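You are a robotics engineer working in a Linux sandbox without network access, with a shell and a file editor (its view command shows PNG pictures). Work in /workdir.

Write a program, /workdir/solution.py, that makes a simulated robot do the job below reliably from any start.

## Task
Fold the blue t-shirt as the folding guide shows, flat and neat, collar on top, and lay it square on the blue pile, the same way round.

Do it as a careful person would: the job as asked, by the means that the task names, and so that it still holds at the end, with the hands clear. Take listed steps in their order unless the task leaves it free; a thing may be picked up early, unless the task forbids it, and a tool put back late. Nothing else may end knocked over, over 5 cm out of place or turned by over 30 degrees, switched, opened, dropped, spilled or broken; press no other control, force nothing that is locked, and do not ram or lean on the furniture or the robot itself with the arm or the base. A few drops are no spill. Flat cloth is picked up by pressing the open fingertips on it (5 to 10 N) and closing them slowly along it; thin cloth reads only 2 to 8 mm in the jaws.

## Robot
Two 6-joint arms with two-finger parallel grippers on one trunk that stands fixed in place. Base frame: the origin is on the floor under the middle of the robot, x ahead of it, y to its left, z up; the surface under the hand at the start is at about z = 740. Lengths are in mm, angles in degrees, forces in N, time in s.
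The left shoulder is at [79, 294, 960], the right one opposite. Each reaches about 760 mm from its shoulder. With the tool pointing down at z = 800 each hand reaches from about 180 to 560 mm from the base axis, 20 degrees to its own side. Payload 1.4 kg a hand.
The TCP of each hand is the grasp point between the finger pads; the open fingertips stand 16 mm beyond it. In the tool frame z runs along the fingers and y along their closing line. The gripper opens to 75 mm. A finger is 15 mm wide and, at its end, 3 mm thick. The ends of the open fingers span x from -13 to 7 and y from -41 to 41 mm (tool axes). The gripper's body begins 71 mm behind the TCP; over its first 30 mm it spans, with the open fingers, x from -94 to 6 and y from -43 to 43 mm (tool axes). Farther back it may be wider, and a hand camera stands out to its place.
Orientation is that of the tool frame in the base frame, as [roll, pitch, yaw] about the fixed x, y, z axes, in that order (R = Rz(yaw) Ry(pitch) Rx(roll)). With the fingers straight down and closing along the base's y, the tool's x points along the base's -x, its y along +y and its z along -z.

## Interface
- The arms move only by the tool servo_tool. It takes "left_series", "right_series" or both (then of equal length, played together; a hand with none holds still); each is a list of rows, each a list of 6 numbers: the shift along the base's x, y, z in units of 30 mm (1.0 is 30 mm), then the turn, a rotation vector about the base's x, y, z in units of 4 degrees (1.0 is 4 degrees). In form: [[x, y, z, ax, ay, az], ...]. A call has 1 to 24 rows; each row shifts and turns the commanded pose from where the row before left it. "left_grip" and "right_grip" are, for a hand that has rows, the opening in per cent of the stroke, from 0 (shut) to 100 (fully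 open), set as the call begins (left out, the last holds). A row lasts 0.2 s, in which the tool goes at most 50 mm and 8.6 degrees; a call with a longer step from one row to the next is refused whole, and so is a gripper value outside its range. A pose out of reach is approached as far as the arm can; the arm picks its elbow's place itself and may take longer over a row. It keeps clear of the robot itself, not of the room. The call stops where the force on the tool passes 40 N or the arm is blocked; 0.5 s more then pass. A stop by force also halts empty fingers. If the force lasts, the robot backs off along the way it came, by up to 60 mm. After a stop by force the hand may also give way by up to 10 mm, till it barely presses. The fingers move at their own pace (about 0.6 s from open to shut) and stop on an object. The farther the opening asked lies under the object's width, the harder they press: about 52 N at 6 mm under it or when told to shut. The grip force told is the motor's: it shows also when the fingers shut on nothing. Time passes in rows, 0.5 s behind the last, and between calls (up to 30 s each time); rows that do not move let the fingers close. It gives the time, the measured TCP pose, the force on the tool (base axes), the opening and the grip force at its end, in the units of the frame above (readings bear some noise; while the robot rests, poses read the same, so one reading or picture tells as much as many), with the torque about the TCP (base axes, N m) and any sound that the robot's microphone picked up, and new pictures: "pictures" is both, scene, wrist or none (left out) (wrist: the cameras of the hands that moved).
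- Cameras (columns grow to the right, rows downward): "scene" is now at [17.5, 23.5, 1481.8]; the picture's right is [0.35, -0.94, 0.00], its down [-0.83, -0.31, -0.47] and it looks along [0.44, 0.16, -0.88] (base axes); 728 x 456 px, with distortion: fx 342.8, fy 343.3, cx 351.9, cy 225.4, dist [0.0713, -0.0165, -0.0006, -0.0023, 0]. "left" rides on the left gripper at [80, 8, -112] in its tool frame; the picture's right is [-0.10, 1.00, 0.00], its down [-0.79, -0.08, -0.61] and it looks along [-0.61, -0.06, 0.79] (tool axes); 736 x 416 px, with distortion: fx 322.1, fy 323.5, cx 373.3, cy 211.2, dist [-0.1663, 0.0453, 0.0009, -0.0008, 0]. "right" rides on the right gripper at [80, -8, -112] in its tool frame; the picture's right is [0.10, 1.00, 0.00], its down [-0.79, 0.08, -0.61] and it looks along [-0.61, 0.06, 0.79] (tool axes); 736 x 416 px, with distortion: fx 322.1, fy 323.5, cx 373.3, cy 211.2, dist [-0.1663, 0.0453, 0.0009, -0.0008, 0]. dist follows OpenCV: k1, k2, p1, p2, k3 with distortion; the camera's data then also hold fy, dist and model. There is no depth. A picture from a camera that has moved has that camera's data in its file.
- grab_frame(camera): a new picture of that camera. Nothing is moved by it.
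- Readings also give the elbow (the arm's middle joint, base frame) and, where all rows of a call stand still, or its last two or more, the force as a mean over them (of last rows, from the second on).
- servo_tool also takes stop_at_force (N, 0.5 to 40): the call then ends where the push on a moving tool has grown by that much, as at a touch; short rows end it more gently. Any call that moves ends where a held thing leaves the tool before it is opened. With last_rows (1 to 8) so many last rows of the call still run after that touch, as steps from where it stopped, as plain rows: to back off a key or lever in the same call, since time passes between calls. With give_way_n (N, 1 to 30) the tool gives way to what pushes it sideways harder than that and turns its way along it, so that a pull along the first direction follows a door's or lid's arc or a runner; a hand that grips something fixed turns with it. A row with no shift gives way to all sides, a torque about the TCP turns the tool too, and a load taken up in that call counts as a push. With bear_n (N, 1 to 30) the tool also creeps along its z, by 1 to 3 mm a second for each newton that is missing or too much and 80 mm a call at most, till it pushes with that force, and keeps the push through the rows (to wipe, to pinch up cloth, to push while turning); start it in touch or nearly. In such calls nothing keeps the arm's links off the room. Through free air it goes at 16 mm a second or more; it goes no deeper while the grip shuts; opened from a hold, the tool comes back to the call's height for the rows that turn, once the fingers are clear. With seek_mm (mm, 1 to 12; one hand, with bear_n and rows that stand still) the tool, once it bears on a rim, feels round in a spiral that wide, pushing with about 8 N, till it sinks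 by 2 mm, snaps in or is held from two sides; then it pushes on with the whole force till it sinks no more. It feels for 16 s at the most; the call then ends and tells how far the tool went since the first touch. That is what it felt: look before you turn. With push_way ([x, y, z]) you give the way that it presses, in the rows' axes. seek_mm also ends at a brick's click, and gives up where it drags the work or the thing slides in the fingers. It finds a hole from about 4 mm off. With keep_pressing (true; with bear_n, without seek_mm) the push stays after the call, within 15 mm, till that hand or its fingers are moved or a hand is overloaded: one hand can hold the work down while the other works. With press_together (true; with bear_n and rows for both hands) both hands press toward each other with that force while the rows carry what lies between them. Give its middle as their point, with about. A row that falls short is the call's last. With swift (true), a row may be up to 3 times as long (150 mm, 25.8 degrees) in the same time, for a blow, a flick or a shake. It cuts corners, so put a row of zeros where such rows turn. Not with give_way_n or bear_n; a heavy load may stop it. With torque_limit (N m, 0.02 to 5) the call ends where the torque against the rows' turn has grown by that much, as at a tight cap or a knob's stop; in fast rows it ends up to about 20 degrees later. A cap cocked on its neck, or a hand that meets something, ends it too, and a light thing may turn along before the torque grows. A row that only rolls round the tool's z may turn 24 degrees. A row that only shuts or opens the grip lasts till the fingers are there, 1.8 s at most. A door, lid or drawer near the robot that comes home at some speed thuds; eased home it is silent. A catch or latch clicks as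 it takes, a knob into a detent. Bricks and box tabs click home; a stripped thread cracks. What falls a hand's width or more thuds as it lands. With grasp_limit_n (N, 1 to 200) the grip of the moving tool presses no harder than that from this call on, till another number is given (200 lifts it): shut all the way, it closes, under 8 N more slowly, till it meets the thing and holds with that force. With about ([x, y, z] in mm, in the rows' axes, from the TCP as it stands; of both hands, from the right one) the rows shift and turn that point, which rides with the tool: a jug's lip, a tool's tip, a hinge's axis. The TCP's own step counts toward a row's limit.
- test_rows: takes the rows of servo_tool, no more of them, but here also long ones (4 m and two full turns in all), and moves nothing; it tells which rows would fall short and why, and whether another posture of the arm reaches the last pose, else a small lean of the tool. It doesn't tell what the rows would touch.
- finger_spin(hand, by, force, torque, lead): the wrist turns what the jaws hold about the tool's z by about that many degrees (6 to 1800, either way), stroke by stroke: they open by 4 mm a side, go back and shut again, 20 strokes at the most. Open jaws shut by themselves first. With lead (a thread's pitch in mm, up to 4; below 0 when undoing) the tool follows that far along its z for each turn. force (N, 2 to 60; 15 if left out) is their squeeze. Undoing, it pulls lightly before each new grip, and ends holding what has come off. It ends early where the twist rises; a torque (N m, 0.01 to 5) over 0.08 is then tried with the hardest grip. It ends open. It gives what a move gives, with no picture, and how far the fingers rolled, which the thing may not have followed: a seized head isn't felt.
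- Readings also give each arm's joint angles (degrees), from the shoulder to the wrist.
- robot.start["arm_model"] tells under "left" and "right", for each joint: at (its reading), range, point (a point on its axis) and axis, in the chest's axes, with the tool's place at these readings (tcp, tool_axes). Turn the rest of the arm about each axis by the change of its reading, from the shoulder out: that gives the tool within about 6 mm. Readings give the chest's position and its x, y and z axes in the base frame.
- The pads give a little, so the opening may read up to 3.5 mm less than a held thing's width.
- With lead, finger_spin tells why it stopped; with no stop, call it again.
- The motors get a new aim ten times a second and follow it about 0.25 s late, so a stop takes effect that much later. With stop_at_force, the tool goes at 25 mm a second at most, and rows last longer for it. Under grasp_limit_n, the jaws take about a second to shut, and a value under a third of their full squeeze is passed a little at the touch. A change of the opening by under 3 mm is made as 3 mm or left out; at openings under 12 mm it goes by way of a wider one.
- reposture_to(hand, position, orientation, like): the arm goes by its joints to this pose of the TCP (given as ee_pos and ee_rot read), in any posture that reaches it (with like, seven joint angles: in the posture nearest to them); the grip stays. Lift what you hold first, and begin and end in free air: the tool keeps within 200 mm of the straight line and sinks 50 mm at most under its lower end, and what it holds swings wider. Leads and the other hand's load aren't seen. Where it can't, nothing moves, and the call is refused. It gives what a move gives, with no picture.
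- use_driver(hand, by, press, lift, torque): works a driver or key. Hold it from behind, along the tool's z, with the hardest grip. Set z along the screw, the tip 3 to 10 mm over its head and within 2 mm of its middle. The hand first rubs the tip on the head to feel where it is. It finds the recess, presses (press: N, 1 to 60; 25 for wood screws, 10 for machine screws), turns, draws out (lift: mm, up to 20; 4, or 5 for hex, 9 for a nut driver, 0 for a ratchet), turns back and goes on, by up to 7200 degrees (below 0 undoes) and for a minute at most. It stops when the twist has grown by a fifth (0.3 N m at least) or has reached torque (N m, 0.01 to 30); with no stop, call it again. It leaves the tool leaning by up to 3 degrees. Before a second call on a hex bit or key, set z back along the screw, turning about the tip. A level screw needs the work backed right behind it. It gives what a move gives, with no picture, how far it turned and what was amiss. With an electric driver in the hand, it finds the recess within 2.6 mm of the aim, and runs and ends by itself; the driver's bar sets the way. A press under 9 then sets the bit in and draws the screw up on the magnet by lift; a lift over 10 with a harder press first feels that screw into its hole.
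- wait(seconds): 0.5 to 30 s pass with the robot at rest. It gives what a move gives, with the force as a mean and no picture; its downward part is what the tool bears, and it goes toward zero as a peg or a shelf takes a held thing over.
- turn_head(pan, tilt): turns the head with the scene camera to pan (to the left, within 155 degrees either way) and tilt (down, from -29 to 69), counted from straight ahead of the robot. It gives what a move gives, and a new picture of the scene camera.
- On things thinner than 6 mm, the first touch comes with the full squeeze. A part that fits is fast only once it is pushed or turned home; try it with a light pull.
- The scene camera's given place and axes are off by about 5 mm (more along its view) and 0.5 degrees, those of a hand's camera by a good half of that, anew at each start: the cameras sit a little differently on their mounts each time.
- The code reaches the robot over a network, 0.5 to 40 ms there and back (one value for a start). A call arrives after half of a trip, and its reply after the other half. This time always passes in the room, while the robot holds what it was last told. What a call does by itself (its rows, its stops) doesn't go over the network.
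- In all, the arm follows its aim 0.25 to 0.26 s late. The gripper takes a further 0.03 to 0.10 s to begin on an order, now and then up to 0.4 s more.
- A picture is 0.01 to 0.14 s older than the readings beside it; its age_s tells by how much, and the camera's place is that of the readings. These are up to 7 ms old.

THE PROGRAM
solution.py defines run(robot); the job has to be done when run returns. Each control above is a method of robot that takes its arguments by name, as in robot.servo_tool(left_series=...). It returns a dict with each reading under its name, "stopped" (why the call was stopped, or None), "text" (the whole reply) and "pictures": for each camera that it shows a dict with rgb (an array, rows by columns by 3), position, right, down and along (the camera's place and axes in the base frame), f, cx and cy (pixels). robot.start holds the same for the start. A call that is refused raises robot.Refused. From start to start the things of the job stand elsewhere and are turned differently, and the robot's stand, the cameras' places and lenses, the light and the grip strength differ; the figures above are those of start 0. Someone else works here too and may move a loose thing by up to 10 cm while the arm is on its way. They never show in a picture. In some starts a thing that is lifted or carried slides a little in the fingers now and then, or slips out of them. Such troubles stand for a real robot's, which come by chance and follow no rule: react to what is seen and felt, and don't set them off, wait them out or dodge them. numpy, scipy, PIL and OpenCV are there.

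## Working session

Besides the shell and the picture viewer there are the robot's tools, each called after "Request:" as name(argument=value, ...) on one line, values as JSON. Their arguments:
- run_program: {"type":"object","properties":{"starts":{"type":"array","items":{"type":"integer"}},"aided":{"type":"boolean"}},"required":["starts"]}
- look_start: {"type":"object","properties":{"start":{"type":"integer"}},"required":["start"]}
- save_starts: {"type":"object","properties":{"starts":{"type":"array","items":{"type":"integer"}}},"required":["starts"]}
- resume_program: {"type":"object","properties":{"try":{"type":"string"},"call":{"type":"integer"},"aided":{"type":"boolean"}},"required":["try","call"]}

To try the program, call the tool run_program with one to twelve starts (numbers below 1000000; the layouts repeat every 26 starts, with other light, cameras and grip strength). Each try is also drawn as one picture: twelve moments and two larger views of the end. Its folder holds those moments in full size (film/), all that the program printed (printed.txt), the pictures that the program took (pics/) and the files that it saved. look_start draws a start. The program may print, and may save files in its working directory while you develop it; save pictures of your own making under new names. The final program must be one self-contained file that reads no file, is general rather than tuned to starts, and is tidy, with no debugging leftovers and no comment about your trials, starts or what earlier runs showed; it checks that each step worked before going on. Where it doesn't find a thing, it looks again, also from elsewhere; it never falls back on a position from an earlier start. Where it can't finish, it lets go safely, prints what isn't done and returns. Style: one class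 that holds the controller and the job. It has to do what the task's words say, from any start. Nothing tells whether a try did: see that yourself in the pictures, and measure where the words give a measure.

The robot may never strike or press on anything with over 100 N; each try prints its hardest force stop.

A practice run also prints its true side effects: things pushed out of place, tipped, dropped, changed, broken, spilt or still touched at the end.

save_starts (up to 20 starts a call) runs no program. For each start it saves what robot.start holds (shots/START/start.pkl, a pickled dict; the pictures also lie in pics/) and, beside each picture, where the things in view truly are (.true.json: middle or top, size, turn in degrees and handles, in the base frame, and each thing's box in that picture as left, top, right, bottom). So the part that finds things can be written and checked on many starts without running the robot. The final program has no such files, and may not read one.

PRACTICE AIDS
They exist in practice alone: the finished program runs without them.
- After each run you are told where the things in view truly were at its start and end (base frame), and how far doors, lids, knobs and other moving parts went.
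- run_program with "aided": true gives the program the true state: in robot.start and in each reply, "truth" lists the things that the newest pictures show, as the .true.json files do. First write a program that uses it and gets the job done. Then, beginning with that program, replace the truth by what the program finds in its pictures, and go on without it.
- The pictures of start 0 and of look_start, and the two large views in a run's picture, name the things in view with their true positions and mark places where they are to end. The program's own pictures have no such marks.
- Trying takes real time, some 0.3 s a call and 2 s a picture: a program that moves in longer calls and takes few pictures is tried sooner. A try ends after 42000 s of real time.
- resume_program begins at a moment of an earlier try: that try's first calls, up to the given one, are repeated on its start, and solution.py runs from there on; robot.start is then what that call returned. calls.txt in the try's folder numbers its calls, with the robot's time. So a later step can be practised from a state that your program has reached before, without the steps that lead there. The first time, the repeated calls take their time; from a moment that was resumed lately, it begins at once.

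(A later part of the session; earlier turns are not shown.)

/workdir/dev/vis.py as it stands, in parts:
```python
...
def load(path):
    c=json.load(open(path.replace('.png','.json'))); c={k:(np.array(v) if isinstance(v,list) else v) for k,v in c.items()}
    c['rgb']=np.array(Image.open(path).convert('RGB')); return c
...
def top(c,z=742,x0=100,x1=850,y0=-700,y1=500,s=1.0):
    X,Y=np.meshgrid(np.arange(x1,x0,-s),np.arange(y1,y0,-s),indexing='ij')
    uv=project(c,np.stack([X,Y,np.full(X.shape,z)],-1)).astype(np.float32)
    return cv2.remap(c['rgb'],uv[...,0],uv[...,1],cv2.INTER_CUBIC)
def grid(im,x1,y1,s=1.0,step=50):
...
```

```bash
cd /workdir; cat > dev/tops.py <<'EOF'
"""tops.py out run_glob [cols]: top views of all scene pictures (but the first) of the runs"""
import sys,glob,os; sys.path.insert(0,'/workdir/dev')
from vis import *
out=sys.argv[1]; rows=[]
x0,x1,y0,y1=[int(a) for a in os.environ.get('BOX','150,720,-320,300').split(',')]; sc=float(os.environ.get('S',1.6)); skip=int(os.environ.get('SKIP',1)); z=float(os.environ.get('Z',745))
for d in sorted(glob.glob(sys.argv[2]),key=lambda d:int(d.split('start')[-1].split('_')[0])):
    ims=[]
    for f in sorted(glob.glob(d+'/pics/*_scene.png'))[skip:]:
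        t=top(load(f),z,x0,x1,y0,y1,sc); t=(t*(200/np.percentile(t.max(-1),90))).clip(0,255).astype(np.uint8); t=grid(t,x1,y1,sc)
        cv2.putText(t,d.split('start')[-1]+':'+os.path.basename(f)[:3],(40,t.shape[0]-6),0,0.5,(255,80,80),2); ims.append(t)
    if ims: rows.append(ims)
if len(sys.argv)>3:
    n=int(sys.argv[3]); al=sum(rows,[]); rows=[al[i:i+n] for i in range(0,len(al),n)]
n=max(map(len,rows))
Image.fromarray(np.vstack([np.hstack(r+[r[0]*0]*(n-len(r))) for r in rows])).save(out)
EOF
SKIP=3 python3 dev/tops.py /tmp/a.png 'runs/005_*'; for s in 24 76 128; do echo == $s; cut -c1-210 runs/005_start$s/log.txt | grep -v look; done
```

```text
== 24
1 park l t 2.5 [259.4 469.7 950. ] off [-0.6 -0.3  0. ] [ 0.1 -0.1  0.2] F [-1.8, -2.0, -1.1] w 75.0  real 3 
1 park r t 2.5 [ 200.2 -599.6  949.8] off [ 0.2  0.4 -0.2] [-0.4 -0.1 -0.4] F [-0.2, 2.6, -0.6] w 75.0  real 3 
4 over l t 6.1 [520.4 198.5 787.2] off [-1.4 -0.7  2.7] [-0.1  0.2 -0.7] F [-0.3, 0.1, 1.6] w 30.0  real 10 
5 near l t 7.0 [521.9 198.6 766.2] off [-0.6 -0.9  2.4] [-0.1  0.2 -0.6] F [0.1, -0.7, 1.0] w 30.0  real 12 
6 bear l t 9.0 [525.3 197.5 752.1] off [  2.8  -2.  -11.7] [-0.3 -0.7 -0.6] F [-3.3, 0.3, 8.2] w 30.0  real 63 
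7 shut l t 15.1 [530.5 194.5 752.3] off [  8.   -5.  -11.5] [-1.1 -1.8 -0.3] F [-3.8, -0.6, 9.0] w 2.5  real 256 
8 arc l t 19.6 [512.5 -67.8 765.6] off [-1.1  1.7 -1.8] [0.  0.2 0.2] F [-4.2, 3.4, 0.9] w 2.5  real 363 
9 open l t 25.8 [513.  -68.1 766.8] off [-0.6  1.4 -0.6] [0.  0.1 0.4] F [-2.6, 1.5, -0.4] w 25.5  real 492 
10 off l t 26.5 [513.  -84.1 794.4] off [-0.2  0.4 -3. ] [ 0.   0.1 -0.5] F [-3.1, 3.8, 0.1] w 25.5  real 505 
11 park l t 29.8 [259.  468.2 946.7] off [-1.  -1.8 -3.3] [-0.2 -0.4  0.2] F [-2.4, -2.6, -1.0] w 25.5  real 517 
13 over l t 32.1 [275.2 143.7 784.5] off [-1.2 -1.5 -1.5] [-0.3  0.2 -0.1] F [0.3, -0.5, 1.0] w 30.5  real 521 
14 near l t 33.0 [274.8 144.8 767.7] off [-2.2 -1.2 -1.8] [-0.3  0.3 -0. ] F [0.0, -0.7, 1.6] w 30.5  real 527 
15 bear l t 35.0 [274.8 145.2 756.3] off [ -2.2  -0.8 -13.2] [-0.2  0.4  0.1] F [-1.1, -0.1, 12.6] w 30.5  real 550 
16 shut l t 36.5 [274.2 151.3 756.3] off [ -2.8   5.3 -13.2] [ 1.5  0.3 -0.3] F [1.7, 3.0, 9.5] w 0.0  real 576 
17 arc l t 39.0 [270.4  -4.2 773.6] off [-2.4  0.5  3.6] [-0.  -0.1 -0.2] F [-1.5, 1.7, 1.1] w 0.0  real 581 
18 open l t 40.1 [271.4  -4.8 772.9] off [-1.4 -0.1  2.9] [-0.  -0.1 -0.2] F [-0.5, 1.5, 1.0] w 25.0  real 583 
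19 off l t 40.9 [270.7 -20.2 800.1] off [-1.7 -0.5  0.1] [ 0.1 -0.  -0.5] F [-0.6, 0.9, -0.7] w 25.0  real 585 
20 park l t 44.0 [257.3 469.2 951.2] off [-2.7 -0.8  1.2] [ 0.  -0.1  0.2] F [-2.0, -2.1, -0.5] w 25.0  real 589 
== 76
1 park l t 3.0 [258.3 468.7 949. ] off [-1.7 -1.3 -1. ] [0.1 0.6 0.2] F [-2.2, -1.4, -1.0] w 75.1  real 5 
1 park r t 3.0 [ 199.7 -599.9  949.4] off [-0.3  0.1 -0.6] [-0.2  0.  -0.1] F [-2.0, 3.0, -1.2] w 75.1  real 5 
4 over l t 8.2 [522.8 199.2 786. ] off [1.  0.  1.5] [-0.1  0.  -0.4] F [0.5, -0.2, 1.9] w 29.6  real 15 
4 over r t 8.2 [277.  146.  787.5] off [-1.6  0.8  1.7] [ 0.3  0.3 -0.1] F [0.1, 0.3, 1.6] w 30.3  real 15 
5 near l t 9.1 [521.1 199.3 765.4] off [-0.2  0.2  0.4] [-0.1  0.  -0.4] F [0.9, -0.5, 0.2] w 29.6  real 22 
5 near r t 9.1 [277.5 145.8 767.3] off [-2.   1.   1.3] [ 0.2  0.1 -0.1] F [-1.5, -3.6, 1.3] w 30.3  real 22 
6 bear l t 11.0 [524.6 198.7 752.2] off [  3.3  -0.4 -12.8] [-0.3 -0.6 -0.4] F [-3.7, 1.7, 8.2] w 29.6  real 87 
6 bear r t 11.0 [276.8 144.8 763.1] off [-2.7  0.  -2.9] [ 0.1  0.1 -0.1] F [0.5, 1.6, 11.4] w 30.3  real 87 
7 shut l t 13.0 [529.4 196.4 752.3] off [  8.1  -2.7 -12.7] [-0.6 -1.9 -0.1] F [-3.0, 0.7, 8.7] w 1.9  real 173 
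7 shut r t 13.0 [275.2 140.5 762.9] off [-4.3 -4.3 -3.1] [-0.9  0.8  0.2] F [-0.9, -2.8, 7.9] w 2.2  real 173 
8 arc l t 17.5 [513.9 -66.8 765.4] off [ 0.3  2.7 -2. ] [0.3 0.2 1. ] F [-4.5, 3.7, 2.1] w 1.9  real 312 
8 arc r t 17.5 [274.5  -4.5 768.1] off [-0.5  0.3 -1.7] [-0.  -0.5 -0.3] F [-0.2, -0.3, 1.3] w 2.2  real 312 
9 open l t 19.1 [514.4 -66.3 765.9] off [ 0.8  3.2 -1.5] [0.3 0.2 1.2] F [-0.2, -0.4, -1.1] w 24.8  real 355 
9 open r t 19.1 [274.5  -4.7 768.2] off [-0.5  0.1 -1.6] [ 0.1 -0.4 -0.1] F [0.1, 0.0, 0.1] w 25.5  real 355 
10 off l t 19.8 [512.9 -82.9 792.5] off [-0.3  1.6 -4.9] [ 0.2 -0.1 -0.2] F [-2.1, 2.7, -0.4] w 24.8  real 374 
10 off r t 19.8 [274.  -19.5 795.8] off [-0.7  0.3 -4. ] [-0.  -0.3 -0.1] F [-0.2, 1.0, -0.9] w 25.5  real 374 
11 park l t 20.7 [484.8 -59.3 876.4] off [ 224.8 -529.3  -73.6] [ -2.8 -34.3 -48.3] F [1.9, -2.1, -0.4] w 24.8  real 393 
11 park r t 20.7 [273.8 -20.8 839.2] off [  73.8  579.2 -110.8] [-3.  -9.9 28.6] F [0.4, -0.2, -0.6] w 25.5  real 393 
   ! right hand out of reach, approached as far as the arm can: row 2 (row 2: the arm would meet the other arm; short by 36.0 mm and 0.0 degrees)
13 over r t 21.5 [277.8 -22.1 836.7] off [-233.3  224.3   52.2] [-0.3 16.7 25.9] F [-5.7, -10.3, 2.4] w 30.3  real 396 
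13 over l t 21.5 [488.9 -68.7 871.6] off [219.5 112.   86.1] [ -0.7 -18.2 -32.8] F [0.8, 12.9, -2.3] w 30.0  real 396 
   ! left hand out of reach, approached as far as the arm can: row 1 (row 1: the arm would meet the other arm; short by 21.0 mm and 1.0 degrees)
   ! right hand out of reach, approached as far as the arm can: row 1 (row 1: the arm would meet the other arm; short by 11.0 mm and 1.0 degrees)
14 near r t 22.2 [276.1 -24.9 836.7] off [-351.6  333.6  122.4] [-0.7 17.2 25.8] F [-0.7, -1.5, 0.3] w 30.3 stopped in row 2 (left hand): the arm was blocked (hand on the other arm); the commanded pose is now t
14 near l t 22.2 [489.8 -66.2 871.4] off [330.1 170.5 190.1] [  0.  -18.3 -33.4] F [-0.8, 1.4, -0.4] w 30.0 stopped in row 2 (left hand): the arm was blocked (hand on the other arm); the commanded pose is now t
15 bear r t 24.1 [276.4 -24.2 821.2] off [  0.3   0.7 -15.5] [ 0.2 -0.1  0. ] F [-0.4, 0.2, 1.4] w 30.3  real 401 
15 bear l t 24.1 [489.2 -66.4 852.2] off [ -0.6  -0.2 -19.2] [-0.3  0.1  0.2] F [0.6, 0.2, 0.8] w 30.0  real 401 
16 shut r t 25.6 [276.5 -23.8 813. ] off [  0.4   1.1 -23.7] [ 0.2 -0.   0. ] F [-1.1, -0.4, 1.4] w 0.0  real 405 
16 shut l t 25.6 [489.4 -66.2 841.9] off [ -0.4   0.  -29.5] [-0.3 -0.1  0.3] F [1.0, 0.6, 0.8] w 0.0  real 405 
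17 arc r t 26.4 [288.7 -34.8 809.3] off [12.6 -9.9  0.3] [ 0.2 -1.  -0.7] F [-1.9, 3.1, -1.6] w 0.0  real 407 
17 arc l t 26.4 [491. -66. 841.] off [1.2 0.2 3.1] [-0.6  0.1  0.9] F [3.2, -0.2, 1.7] w 0.0  real 407 
   ! left hand out of reach, approached as far as the arm can: row 1 (row 1: the arm would meet the other arm; short by 21.0 mm and 3.0 degrees)
   ! right hand out of reach, approached as far as the arm can: row 1 (row 1: the arm would meet the other arm; short by 7.0 mm and 1.0 degrees)
18 arc r t 28.1 [290.6  -3.3 762.2] off [-225.9  -26.    -5.7] [-13.3  17.6 -16.8] F [1.2, 0.7, 11.0] w 0.0 stopped in row 5 (right hand): the force on the tool passed its limit at 41 N (the readings are from a
18 arc l t 28.1 [486.9 -40.  806.2] off [212.5  -9.2  36.4] [ -1.5 -21.3 -33.7] F [-3.7, 3.1, -0.6] w 0.0 stopped in row 5 (right hand): the force on the tool passed its limit at 41 N (the readings are from aft
19 open r t 29.7 [291.1 -12.1 764.1] off [ 0.5 -8.8  1.9] [-2.6 -0.6  0.1] F [1.0, -3.3, 13.7] w 24.4  real 492 
19 open l t 29.7 [487.8 -40.  807.1] off [0.9 0.  0.9] [-0.1 -0.1 -0. ] F [-1.0, 0.5, -0.3] w 25.2  real 492 
20 off r t 30.4 [290.8  10.6 785.3] off [-0.2 -1.1 -6.9] [-0.5 -0.3 -0.2] F [1.1, 0.6, -1.2] w 25.2  real 509 
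20 off l t 30.4 [488.6 -27.  834.7] off [ 1.3 -2.  -1.5] [-0.1 -0.3  0.4] F [2.9, -2.6, -0.5] w 25.2  real 509 
21 park r t 31.2 [287.6  13.2 806.5] off [  87.6  613.2 -143.5] [-9.  -7.9 41.7] F [-3.8, 1.1, -1.5] w 25.2  real 515 
21 park l t 31.2 [475.2 -14.2 858.5] off [ 215.2 -484.2  -91.5] [  1.2 -32.8 -54.2] F [5.6, -3.5, 0.3] w 25.2  real 515 
   ! right hand out of reach, approached as far as the arm can: row 1 (row 1: the arm would meet the other arm; short by 23.0 mm and 0.0 degrees)
== 128
1 park l t 3.0 [258.  470.5 949.1] off [-2.   0.5 -0.9] [-0.1  0.2  0.3] F [2.3, 1.3, 0.3] w 75.0  real 4 
1 park r t 3.0 [ 200.8 -598.9  948.9] off [ 0.8  1.1 -1.1] [-0.5 -0.1 -0.1] F [-1.9, 3.6, -1.3] w 75.0  real 4 
4 over l t 6.6 [491.9 180.9 787.3] off [ 0.2 -1.2  1.8] [-0.5  0.1 -0.4] F [-1.0, 0.9, 1.3] w 30.2  real 10 
5 near l t 7.5 [492.4 180.9 766.7] off [ 0.8 -1.8  1.1] [-0.2  0.1 -0.1] F [-1.0, 0.2, 1.3] w 30.2  real 17 
6 bear l t 9.4 [492.2 180.9 753.7] off [  0.6  -1.8 -11.9] [-0.2  0.1 -0.1] F [-3.1, 0.5, 9.3] w 30.2  real 68 
7 shut l t 11.1 [497.1 177.7 754.1] off [  5.5  -5.  -11.5] [-1.3 -0.9 -0.2] F [-2.0, 0.4, 7.7] w 3.0  real 132 
8 arc l t 15.8 [484.3 -50.7 768.9] off [ 0.5 -0.1  0.4] [0.1 0.  0.8] F [-4.4, 3.9, 0.5] w 2.8  real 283 
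9 open l t 16.9 [485.2 -51.  768.9] off [ 1.4 -0.4  0.4] [ 0.1 -0.   0.8] F [-3.5, 2.6, 0.1] w 24.8  real 315 
10 off l t 17.7 [483.8 -67.  798. ] off [ 0.4 -1.4 -0.5] [-0.1  0.   0. ] F [1.3, -1.2, -0.2] w 24.8  real 334 
11 park l t 21.0 [260.  467.5 948.8] off [ 0.  -2.5 -1.2] [ 0.  -0.3  0.2] F [-1.5, -0.7, -1.1] w 24.8  real 347 
13 over r t 24.0 [ 481.3 -227.8  786.8] off [-0.5  0.1  1.3] [ 0.2 -0.   0. ] F [0.0, -1.0, 1.5] w 22.0  real 353 
14 near r t 24.9 [ 481.5 -228.1  767.7] off [-0.6 -0.2  1.6] [0.3 0.1 0. ] F [-1.5, -0.1, 0.5] w 22.0  real 358 
15 bear r t 26.8 [ 481.3 -227.8  757.2] off [-0.8  0.1 -8.9] [0.2 0.2 0. ] F [-1.9, -0.8, 10.4] w 22.0  real 412 
16 shut r t 28.7 [ 483.7 -226.   757.6] off [ 1.6  1.9 -8.5] [ 0.4 -0.1  0.2] F [-1.5, -0.9, 8.1] w 1.5  real 470 
17 arc r t 32.2 [484.8   2.8 768.7] off [-0.3 -2.2  0.2] [-0.5  0.1 -0.7] F [-4.0, -3.4, 3.4] w 1.5  real 562 
18 open r t 33.4 [485.3   4.4 768.6] off [ 0.2 -0.6  0.1] [ 0.1  0.  -0.6] F [-2.5, -3.0, 2.7] w 24.5  real 601 
19 off r t 34.1 [486.9  20.1 795.9] off [ 1.4  0.1 -2.6] [-0.   0.1  0.1] F [-1.3, -1.7, -0.9] w 24.5  real 622 
20 park r t 37.8 [ 202.4 -601.1  949.8] off [ 2.4 -1.1 -0.2] [-0.4 -0.5 -0.2] F [-1.3, 1.9, -1.2] w 24.5  real 641 
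```

View /tmp/a.png

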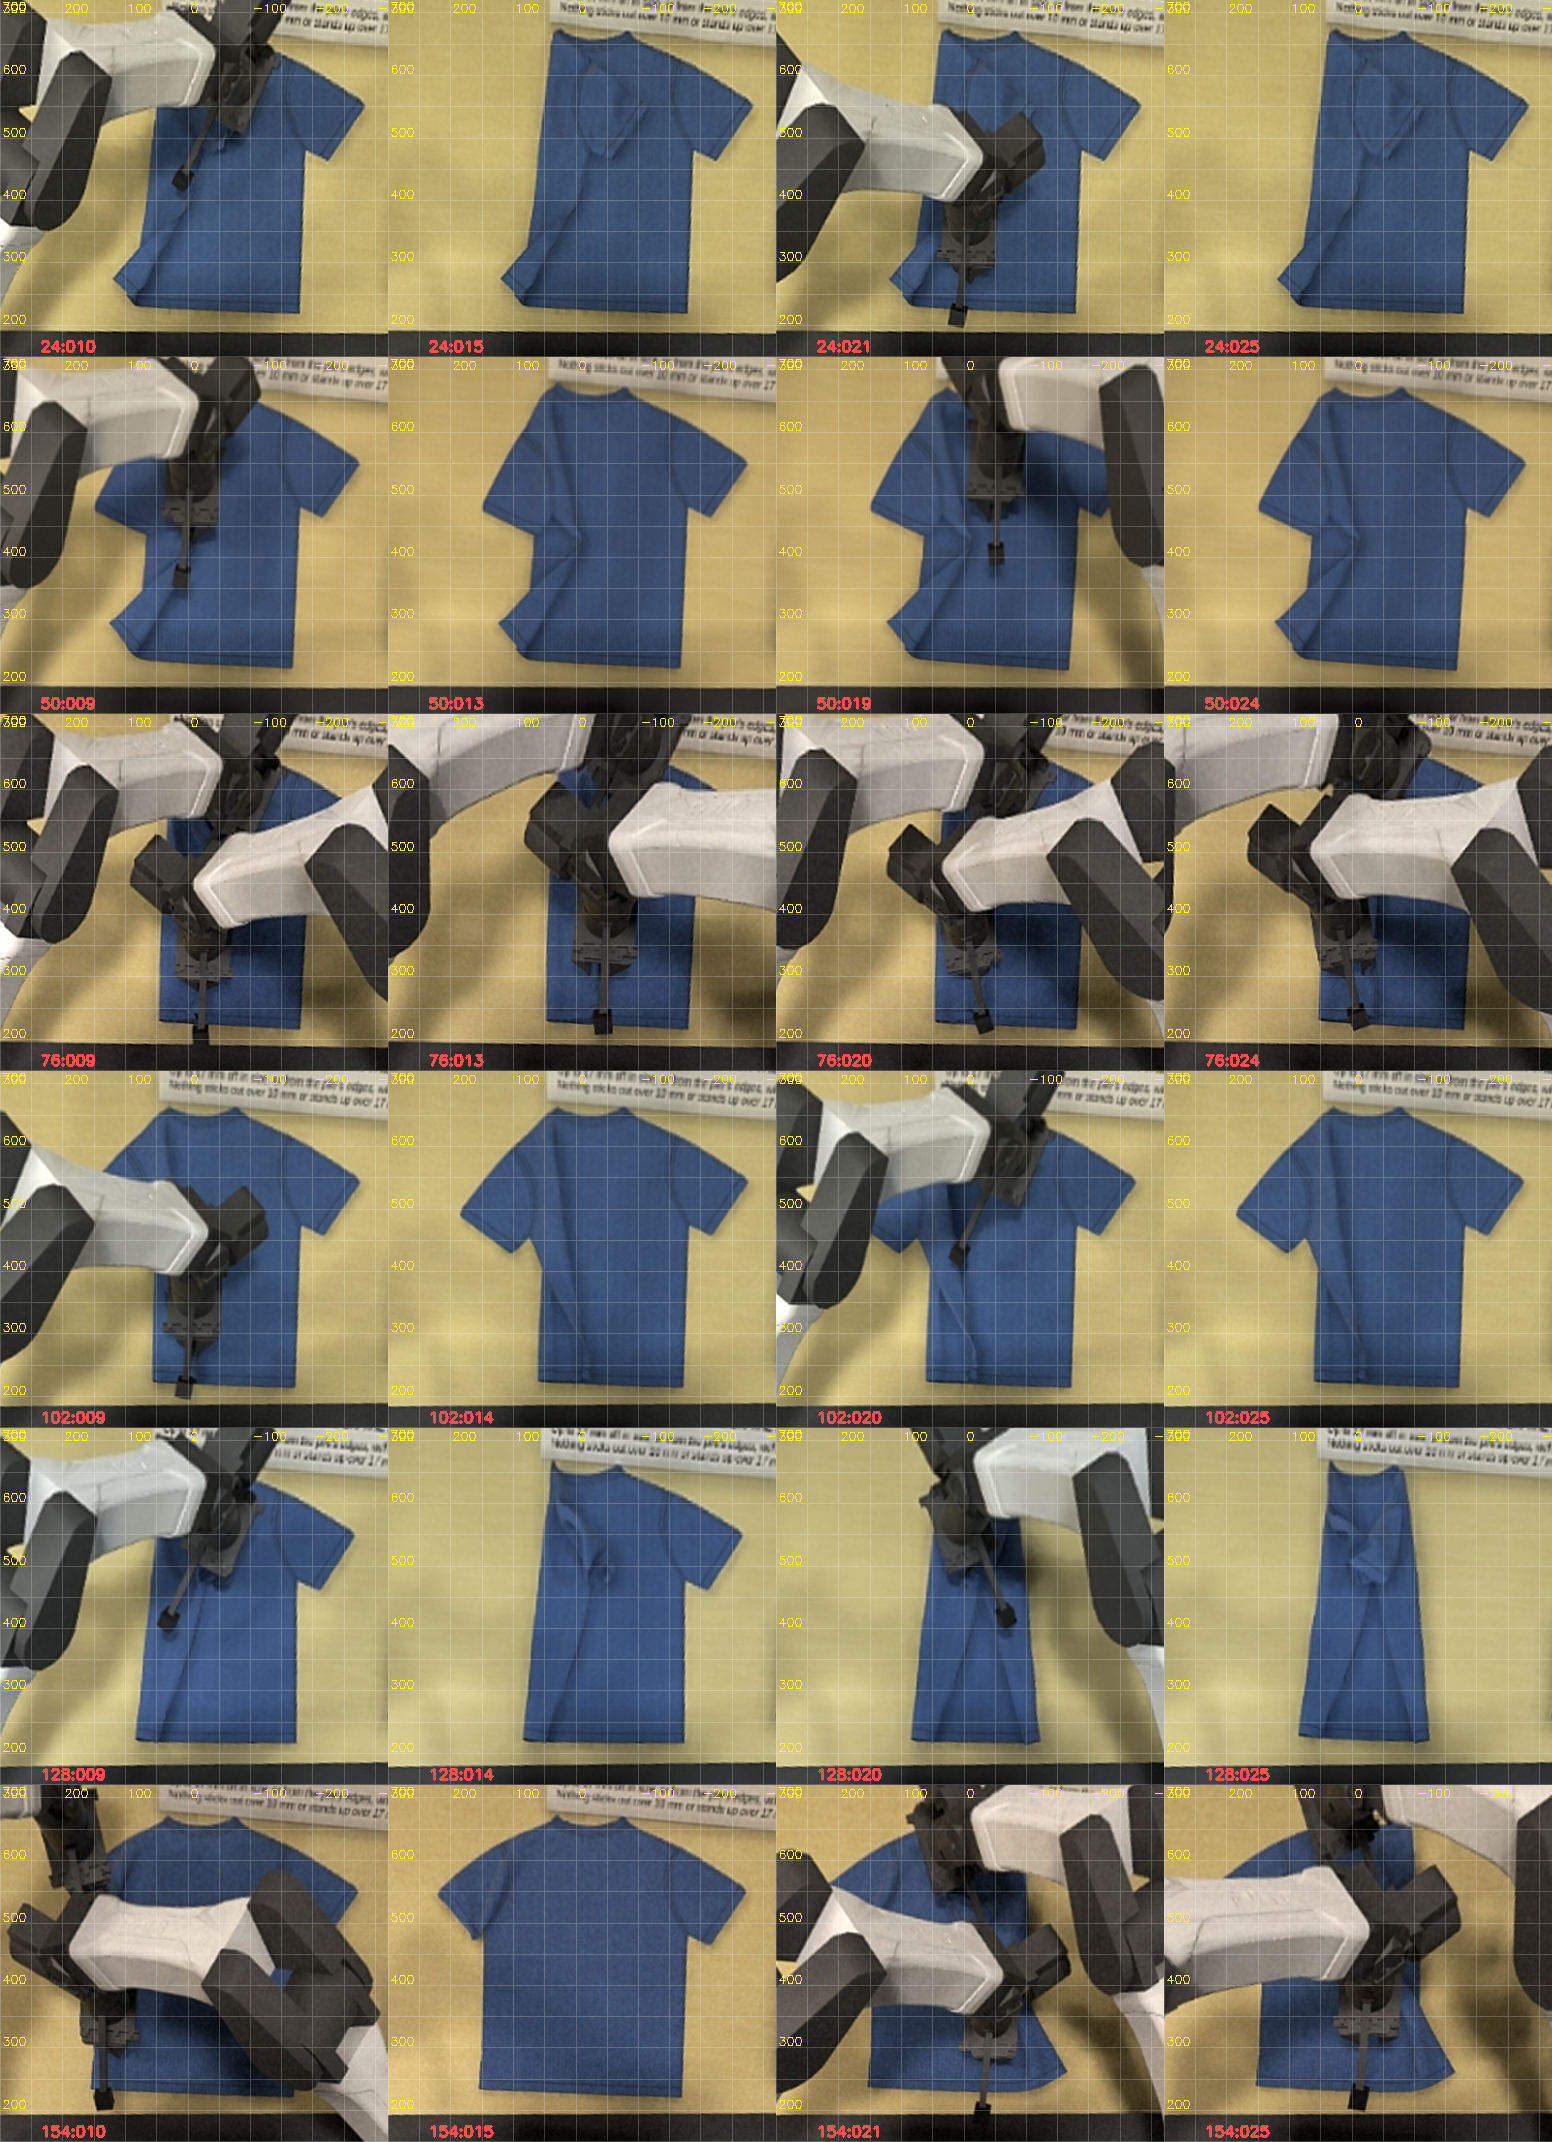

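```bash
cd /workdir; cat > dev/crop.py <<'EOF'
import sys
from PIL import Image,ImageDraw
import numpy as np
out=sys.argv[1]; cols=int(sys.argv[2]); box=[int(a) for a in sys.argv[3].split(',')]; fs=sys.argv[4:]
w,h=box[2]-box[0],box[3]-box[1]; k0=box[4] if len(box)>4 else 1; w*=k0; h*=k0
M=Image.new('RGB',(w*cols,h*((len(fs)+cols-1)//cols)))
for k,f in enumerate(fs):
    a=np.array(Image.open(f).convert('RGB').crop(box[:4]).resize((w,h),Image.LANCZOS)).astype(float)
    i=Image.fromarray((255*(a/255*1.25)**0.75).clip(0,255).astype(np.uint8))
    ImageDraw.Draw(i).text((3,3),f.split('start')[-1].replace('/pics/',' '),fill=(255,255,0)); M.paste(i,((k%cols)*w,(k//cols)*h))
M.save(out)
EOF
python3 dev/crop.py /tmp/a.png 4 180,20,560,300 $(ls runs/005_start24/pics/*_left.png | sed -n 2,5p) $(ls runs/005_start128/pics/*_left.png | sed -n 2,5p) $(ls runs/005_start128/pics/*_right.png | sed -n 2,5p) $(ls runs/005_start76/pics/*_right.png | sed -n 2,5p) $(ls runs/005_start50/pics/*_right.png | sed -n 2,3p) $(ls runs/005_start154/pics/*_left.png | sed -n 2,3p); grep -E "bear|shut|!" runs/005_start154/log.txt runs/005_start50/log.txt | cut -c14-200
```

```text
t154/log.txt:6 bear l t 10.8 [491.9 181.9 753.8] off [  0.3  -0.1 -10.7] [-0.2  0.  -0.2] F [-2.6, 2.0, 9.5] w 22.1  real 84 
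t154/log.txt:6 bear r t 10.8 [277.8 143.7 762.8] off [-1.5 -2.  -3.8] [0.  0.2 0.2] F [-1.2, -1.6, 8.2] w 22.0  real 84 
t154/log.txt:7 shut l t 16.9 [495.6 178.9 754.1] off [  4.   -3.1 -10.4] [-0.9 -0.7 -0.1] F [-1.6, 0.9, 9.6] w 3.6  real 306 
t154/log.txt:7 shut r t 16.9 [276.6 142.9 763.1] off [-2.7 -2.8 -3.5] [-0.1  0.3  0.4] F [-2.1, -3.6, 6.3] w 0.0  real 306 
t154/log.txt:   ! stopped in row 5 (right hand): the held thing left the tool; the commanded pose is now the measured one
t154/log.txt:   ! left hand out of reach, approached as far as the arm can: row 1 (row 1: the arm would meet the robot's body; short by 6.0 mm and 0.0 degrees)
t154/log.txt:15 bear r t 31.0 [ 541.6 -265.5  758.7] off [ 0.6 -0.3 -3.7] [ 0.2 -0.1  0.3] F [-3.4, 1.4, 8.5] w 22.0  real 442 
t154/log.txt:15 bear l t 31.0 [ 265.5 -184.4  777.1] off [-4.1 -5.3 10.2] [-0.9  2.2 -0.3] F [2.8, -2.1, 7.8] w 21.6  real 442 
t154/log.txt:16 shut r t 33.0 [ 546.6 -263.2  759.1] off [ 5.6  2.  -3.3] [ 0.9 -1.5  0.1] F [-1.0, 0.0, 8.5] w 2.0  real 493 
t154/log.txt:16 shut l t 33.0 [ 265.2 -184.5  777. ] off [-4.4 -5.4 10.1] [-0.9  2.2 -0.4] F [2.7, -0.1, 8.8] w 0.0  real 493 
t154/log.txt:   ! left hand out of reach, approached as far as the arm can: row 2 (row 2: the arm would meet the other arm; short by 25.0 mm and 0.0 degrees)
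t50/log.txt:6 bear l t 9.0 [425.6 142.1 756.8] off [-0.9  1.7 -9.6] [-0.3  0.1 -0.2] F [-1.0, 1.1, 8.8] w 30.2  real 65 
t50/log.txt:7 shut l t 10.6 [426.2 138.1 757.2] off [-0.3 -2.3 -9.2] [-1.   0.1 -0.1] F [1.6, -0.8, 9.8] w 1.3  real 116 
t50/log.txt:15 bear r t 23.9 [ 451.8 -185.3  755.1] off [ -2.1  -1.  -12.1] [ 0.3  0.2 -0. ] F [-1.1, -1.6, 7.8] w 30.4  real 281 
t50/log.txt:16 shut r t 25.5 [ 451.6 -181.2  755.6] off [ -2.3   3.1 -11.6] [ 1.2  0.3 -0. ] F [2.8, 0.9, 10.6] w 0.0  real 328 
```

View /tmp/a.png

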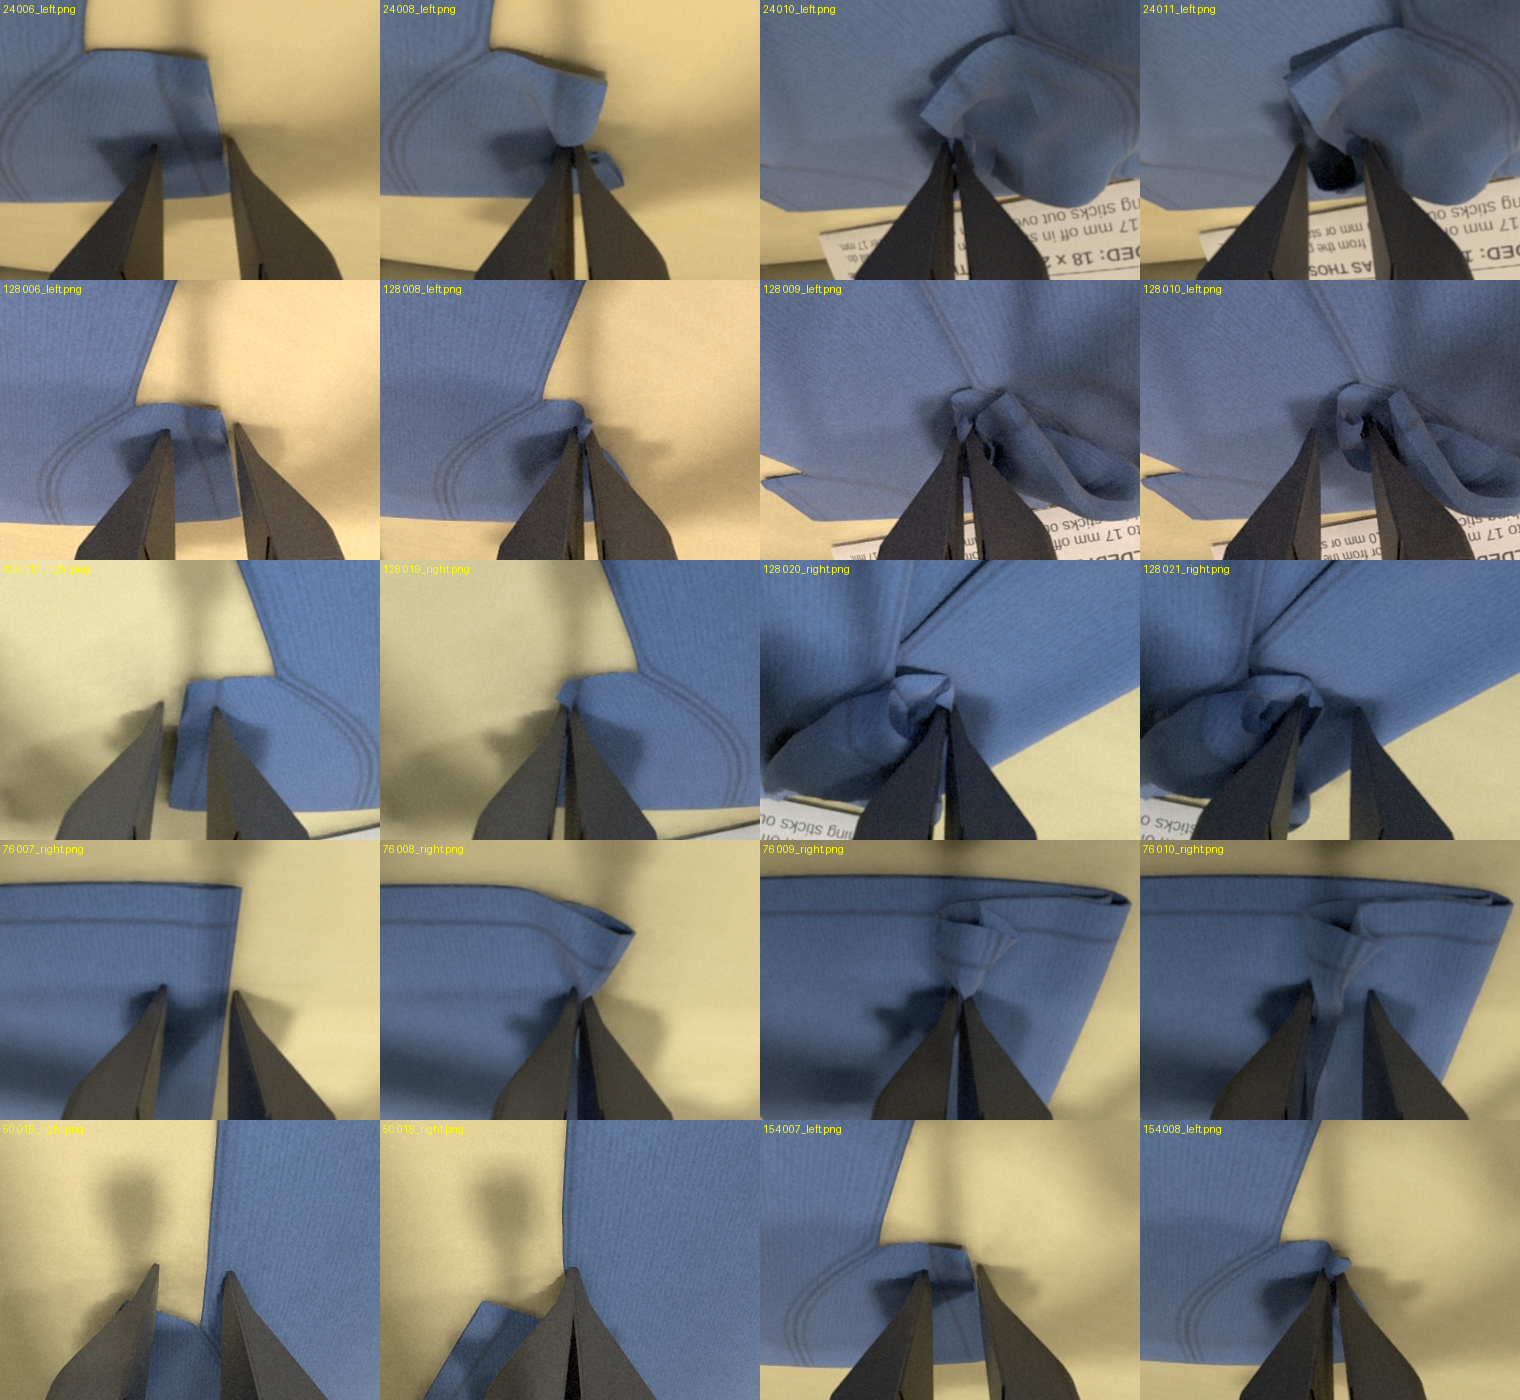

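```bash
cd /workdir/dev; grep -h look ../runs/005_start{24,102,128}/log.txt | grep -o "top_z': [0-9.]*" | tr '\n' ' '; python3 - <<'EOF'
from vis import *
import pickle
for s in range(26):
    d=pickle.load(open(f'/workdir/shots/{s}/start.pkl','rb')); o=[]
    for c in ('scene','left','right'):
        f=cv2.GaussianBlur(d['pictures'][c]['rgb'].astype(np.float32),(0,0),1); b=(f[...,2]-f[...,0])/(f.sum(-1)+15); br=f.mean(-1)
        h=np.histogram(b,np.arange(-.4,.5,.01))[0]; x=np.arange(-.395,.49,.01)
        pk=lambda lo,hi:x[(x>lo)&(x<hi)][np.argmax(h[(x>lo)&(x<hi)])]
        o.append('%5.2f %5.2f %5.2f'%(np.median(b[(b<-.1)&(br>np.percentile(br[b<-.1],60))]),np.median(b[br<np.percentile(br,12)]),pk(.12,.5)))
    print(s,' | '.join(o))
EOF
```

```text
top_z': 750.0 top_z': 775.0 top_z': 775.0 top_z': 750.0 top_z': 770.0 top_z': 770.0 top_z': 750.0 top_z': 801.0 top_z': 789.0 0 -0.16 -0.05  0.18 | -0.17 -0.08  0.18 | -0.17 -0.08  0.16
1 -0.19 -0.08  0.16 | -0.12 -0.01  0.24 | -0.15 -0.07  0.19
2 -0.16 -0.04  0.20 | -0.17 -0.08  0.19 | -0.17 -0.06  0.19
3 -0.15 -0.03  0.20 | -0.13 -0.03  0.22 | -0.14 -0.02  0.21
4 -0.16 -0.04  0.20 | -0.17 -0.07  0.19 | -0.15 -0.04  0.21
5 -0.14 -0.02  0.22 | -0.14 -0.03  0.21 | -0.14 -0.04  0.21
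6 -0.16 -0.04  0.19 | -0.14 -0.03  0.22 | -0.14 -0.03  0.21
7 -0.11  0.03  0.26 | -0.14 -0.04  0.23 | -0.13 -0.00  0.24
8 -0.14 -0.02  0.22 | -0.12 -0.02  0.23 | -0.14 -0.03  0.22
9 -0.17 -0.06  0.18 | -0.19 -0.08  0.17 | -0.17 -0.07  0.18
10 -0.17 -0.06  0.18 | -0.18 -0.09  0.17 | -0.19 -0.08  0.17
11 -0.10  0.03  0.26 | -0.14 -0.05  0.21 | -0.14 -0.04  0.21
12 -0.18 -0.07  0.18 | -0.15 -0.04  0.21 | -0.16 -0.06  0.20
13 -0.15 -0.03  0.20 | -0.15 -0.04  0.20 | -0.18 -0.08  0.17
14 -0.14 -0.02  0.22 | -0.17 -0.07  0.19 | -0.18 -0.07  0.17
15 -0.18 -0.06  0.18 | -0.15 -0.07  0.21 | -0.15 -0.03  0.22
16 -0.19 -0.08  0.17 | -0.21 -0.13  0.15 | -0.18 -0.07  0.18
17 -0.14 -0.02  0.21 | -0.14 -0.04  0.21 | -0.15 -0.04  0.20
18 -0.15 -0.03  0.21 | -0.14 -0.03  0.22 | -0.12 -0.03  0.23
19 -0.15 -0.02  0.22 | -0.17 -0.06  0.19 | -0.16 -0.05  0.20
20 -0.16 -0.05  0.19 | -0.13 -0.02  0.22 | -0.16 -0.05  0.20
21 -0.15 -0.03  0.21 | -0.14 -0.03  0.22 | -0.15 -0.04  0.21
22 -0.13  0.00  0.23 | -0.14 -0.04  0.22 | -0.12  0.00  0.24
23 -0.16 -0.03  0.20 | -0.15 -0.06  0.21 | -0.15 -0.04  0.20
24 -0.16 -0.04  0.19 | -0.19 -0.09  0.16 | -0.17 -0.06  0.18
25 -0.16 -0.04  0.20 | -0.15 -0.04  0.20 | -0.14 -0.02  0.22
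```

```bash
cd /workdir/dev; cat > see.py <<'EOF'
import cv2
from scipy.optimize import least_squares
from scipy.spatial import cKDTree
HALF=[(0,166.5),(263,166.5),(255,205),(345,253),(398,166),(432,78),(447,54),(434,28)]
OUTLINE=np.array(HALF+[(432,0)]+[(u,-v) for u,v in HALF[::-1]],float)
def dense(poly,step=1.,closed=True):
    poly=np.asarray(poly,float); nxt=np.roll(poly,-1,0)
    n=len(poly) if closed else len(poly)-1
    return np.vstack([np.linspace(poly[i],nxt[i],max(1,int(np.linalg.norm(nxt[i]-poly[i])/step)),endpoint=False) for i in range(n)])
def project(c,P):
    d=np.asarray(P,float)-c['position']; z=d@c['along']; z=np.where(z>1,z,1e-3); x=d@c['right']/z; y=d@c['down']/z
    k1,k2,p1,p2,k3=c['dist']; r2=x*x+y*y; g=1+k1*r2+k2*r2**2+k3*r2**3
    xd=x*g+2*p1*x*y+p2*(r2+2*x*x); yd=y*g+p1*(r2+2*y*y)+2*p2*x*y
    uv=np.stack([c['f']*xd+c['cx'],c['fy']*yd+c['cy']],-1); uv[r2>3.0]=-1e4
    return uv
class View:
    """a picture laid onto a level plane"""
    def __init__(s,pic,z,lo=(120,-720),hi=(880,560),mm=1.5):
        s.lo=np.array(lo,float); s.mm=mm; s.pic=pic; s.z=z
        X,Y=np.meshgrid(np.arange(lo[0],hi[0],mm),np.arange(lo[1],hi[1],mm),indexing='ij')
        uv=project(pic,np.stack([X,Y,np.full(X.shape,z)],-1)).astype(np.float32)
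        f=cv2.GaussianBlur(pic['rgb'].astype(np.float32),(0,0),.7)
        b=(f[...,2]-f[...,0])/(f.sum(-1)+15)
        h,e=np.histogram(b,np.arange(.11,.4,.01)); blue=e[h.argmax()]+.005 if h.max()>300 else .2
        s.rgb=f=cv2.remap(f,uv[...,0],uv[...,1],cv2.INTER_LINEAR)
        valid=(uv[...,0]>1)&(uv[...,1]>1)&(uv[...,0]<b.shape[1]-2)&(uv[...,1]<b.shape[0]-2)
        s.b=b=(f[...,2]-f[...,0])/(f.sum(-1)+15)-blue
        k=lambda r:cv2.getStructuringElement(cv2.MORPH_ELLIPSE,(2*int(round(r/mm))+1,)*2)
        core=cv2.morphologyEx(((b>-.11)&valid).astype(np.uint8),cv2.MORPH_OPEN,k(3))
        s.table=cv2.morphologyEx(((b<-.285)&valid&(f.mean(-1)>35)).astype(np.uint8),cv2.MORPH_OPEN,k(2))
        s.cloth=((b>-.21)&(cv2.dilate(core,k(4))>0)).astype(np.uint8)
        near=cv2.dilate(s.table,k(6))>0
        rim=(s.cloth>0)&(cv2.erode(s.cloth,np.array([[0,1,0],[1,1,1],[0,1,0]],np.uint8))==0)
        s.edge=s.lo+mm*np.argwhere(rim&near)
    def at(s,m,P):
        i=np.round((np.asarray(P)-s.lo)/s.mm).astype(int)
        ok=(i>=0).all(-1)&(i[...,0]<m.shape[0])&(i[...,1]<m.shape[1])
        return np.where(ok,m[i[...,0].clip(0,m.shape[0]-1),i[...,1].clip(0,m.shape[1]-1)],0)
class Frame:
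    def __init__(s,o,a): s.o=np.array(o[:2],float); s.a=a; c,n=np.cos(np.radians(a)),np.sin(np.radians(a)); s.U=np.array([c,n]); s.V=np.array([-n,c]); s.M=np.array([s.U,s.V])
    def __call__(s,u,v): return s.o+u*s.U+v*s.V
    def out(s,P): return s.o+np.asarray(P)@s.M
    def into(s,P): return (np.asarray(P)-s.o)@s.M.T
    def __repr__(s): return 'Frame(%.1f,%.1f,%.2f)'%(*s.o,s.a)
def fit(edge,model,F,reach=(25,10,5)):
    tree=cKDTree(model); x=np.r_[F.o,F.a]
    for r in reach:
        E=edge[tree.query(Frame(x,x[2]).into(edge))[0]<r]
        if len(E)<20: return F,0
        x0=x.copy()
        x=least_squares(lambda x:np.r_[tree.query(Frame(x,x[2]).into(E))[0],.03*(x-x0)],x,loss='soft_l1',f_scale=2,diff_step=None,x_scale=[1,1,.2],max_nfev=30).x
    F=Frame(x,x[2]); return F,(cKDTree(F.into(edge)).query(model)[0]<4).mean()
def find_shirt(v):
    k=4; img=(v.cloth.astype(np.float32)-v.table)[::k,::k]; mm=v.mm*k; n=int(330/mm); best=(-1e9,)
    img=cv2.copyMakeBorder(img,n,n,n,n,cv2.BORDER_CONSTANT,value=0)
    for a in range(-180,180,6):
        t=np.zeros((2*n+1,)*2,np.uint8); P=Frame((0,0),a).out(OUTLINE-[220,0])/mm+n
        cv2.fillPoly(t,[np.round(P[:,::-1]).astype(np.int32)],1)
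        t=2*t.astype(np.float32)-cv2.dilate(t,np.ones((9,9),np.uint8))
        r=cv2.matchTemplate(img,t,cv2.TM_CCORR); i=np.unravel_index(r.argmax(),r.shape)
        if r[i]>best[0]: best=(r[i],Frame(Frame(v.lo+mm*np.array(i),a)(-220,0),a))
    return fit(v.edge,dense(OUTLINE,.5),best[1])
EOF
python3 - <<'EOF'
import numpy as np,glob,json,time
exec(open('see.py').read())
from vis import load
from PIL import Image
for s in range(26):
    c=load(f'/workdir/shots/{s}/pics/000_scene.png'); t0=time.time(); v=View(c,743); F,q=find_shirt(v)
    t=[x for x in json.load(open(f'/workdir/shots/{s}/pics/000_scene.true.json'))['things'] if x['name']=='blue t-shirt'][0]
    cc=np.array(t['own_corners'])[:,:2]; print(s,F,round(q,2),F.into([(cc[0]+cc[1])/2,t['neck'][:2]]).round().tolist(),round(time.time()-t0,1))
ims=[]
for f in sorted(glob.glob('/workdir/runs/005*/pics/002_scene.png'))+['/workdir/runs/003_start7/pics/002_scene.png']:
    v=View(load(f),743); F,q=find_shirt(v); print(f,F,q); ims.append(F.into(v.edge))
im=np.full((1000,1200,3),255,np.uint8)
for i,E in enumerate(ims):
    for u,w in E:
        if -20<u<470 and abs(w)<290: im[int(960-2*u),int(600-2*w)]=(255*(i%2),40*i,255*(i%3==0))
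cv2.polylines(im,[np.c_[600-2*OUTLINE[:,1],960-2*OUTLINE[:,0]].astype(np.int32)],True,(0,0,0),1)
Image.fromarray(im).save('/tmp/a.png')
EOF
```

```text
0 Frame(331.7,118.0,-5.00) 0.31 [[-2.0, 16.0], [433.0, 15.0]] 0.3
1 Frame(304.6,55.0,14.72) 0.59 [[-8.0, 5.0], [426.0, 7.0]] 0.2
2 Frame(182.3,-67.1,4.26) 0.52 [[-2.0, -4.0], [432.0, -7.0]] 0.2
3 Frame(218.1,142.4,7.44) 0.77 [[-6.0, -5.0], [428.0, -4.0]] 0.2
4 Frame(281.8,50.7,3.48) 0.66 [[-3.0, 3.0], [431.0, 4.0]] 0.2
5 Frame(213.9,-70.9,2.71) 0.76 [[-3.0, 1.0], [431.0, 3.0]] 0.2
6 Frame(273.3,-38.8,5.02) 0.57 [[-12.0, -7.0], [422.0, -2.0]] 0.2
7 Frame(193.7,76.7,2.62) 0.64 [[3.0, -7.0], [437.0, -8.0]] 0.2
8 Frame(196.0,51.6,-8.17) 0.58 [[1.0, -8.0], [434.0, -7.0]] 0.2
9 Frame(256.7,-62.5,1.85) 0.6 [[7.0, -10.0], [441.0, -7.0]] 0.2
10 Frame(190.3,29.0,8.42) 0.75 [[5.0, 3.0], [439.0, -0.0]] 0.2
11 Frame(246.9,43.6,-0.42) 0.58 [[1.0, -0.0], [435.0, -6.0]] 0.2
12 Frame(207.9,4.8,13.20) 0.58 [[2.0, 3.0], [436.0, 4.0]] 0.2
13 Frame(252.5,-13.4,1.03) 0.29 [[-3.0, -10.0], [432.0, 3.0]] 0.2
14 Frame(175.4,135.4,-1.62) 0.42 [[5.0, 12.0], [439.0, 11.0]] 0.2
15 Frame(222.3,-11.7,13.42) 0.57 [[-3.0, -8.0], [432.0, -11.0]] 0.2
16 Frame(229.2,58.5,-2.63) 0.49 [[2.0, 8.0], [437.0, 12.0]] 0.2
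17 Frame(200.6,166.1,0.08) 0.6 [[-6.0, -8.0], [428.0, -19.0]] 0.2
18 Frame(264.3,65.5,6.33) 0.4 [[2.0, -2.0], [437.0, -7.0]] 0.3
19 Frame(210.0,-82.0,-1.01) 0.59 [[2.0, 5.0], [436.0, 4.0]] 0.2
20 Frame(199.6,97.4,7.79) 0.69 [[2.0, 3.0], [436.0, -0.0]] 0.2
21 Frame(246.1,15.1,4.60) 0.69 [[0.0, -9.0], [435.0, -10.0]] 0.2
22 Frame(259.5,-47.7,9.14) 0.75 [[4.0, 3.0], [438.0, 8.0]] 0.2
23 Frame(182.1,29.8,1.43) 0.42 [[16.0, 3.0], [450.0, 2.0]] 0.2
24 Frame(223.9,-14.9,-1.99) 0.73 [[-1.0, -2.0], [433.0, 3.0]] 0.2
25 Frame(210.0,10.8,4.80) 0.63 [[-1.0, 4.0], [434.0, 2.0]] 0.2
/workdir/runs/005_start102/pics/002_scene.png Frame(216.9,-16.9,-1.05) 0.8163924794359577
/workdir/runs/005_start128/pics/002_scene.png Frame(214.8,-9.0,-0.81) 0.918331374853114
/workdir/runs/005_start154/pics/002_scene.png Frame(221.9,-14.4,-1.23) 0.6283783783783784
/workdir/runs/005_start24/pics/002_scene.png Frame(223.4,-14.4,-1.98) 0.8895417156286721
/workdir/runs/005_start50/pics/002_scene.png Frame(225.4,-12.4,-1.87) 0.9171562867215041
/workdir/runs/005_start76/pics/002_scene.png Frame(226.2,-23.1,-2.35) 0.8954171562867215
/workdir/runs/003_start7/pics/002_scene.png Frame(196.3,77.3,2.70) 0.850470035252644
```

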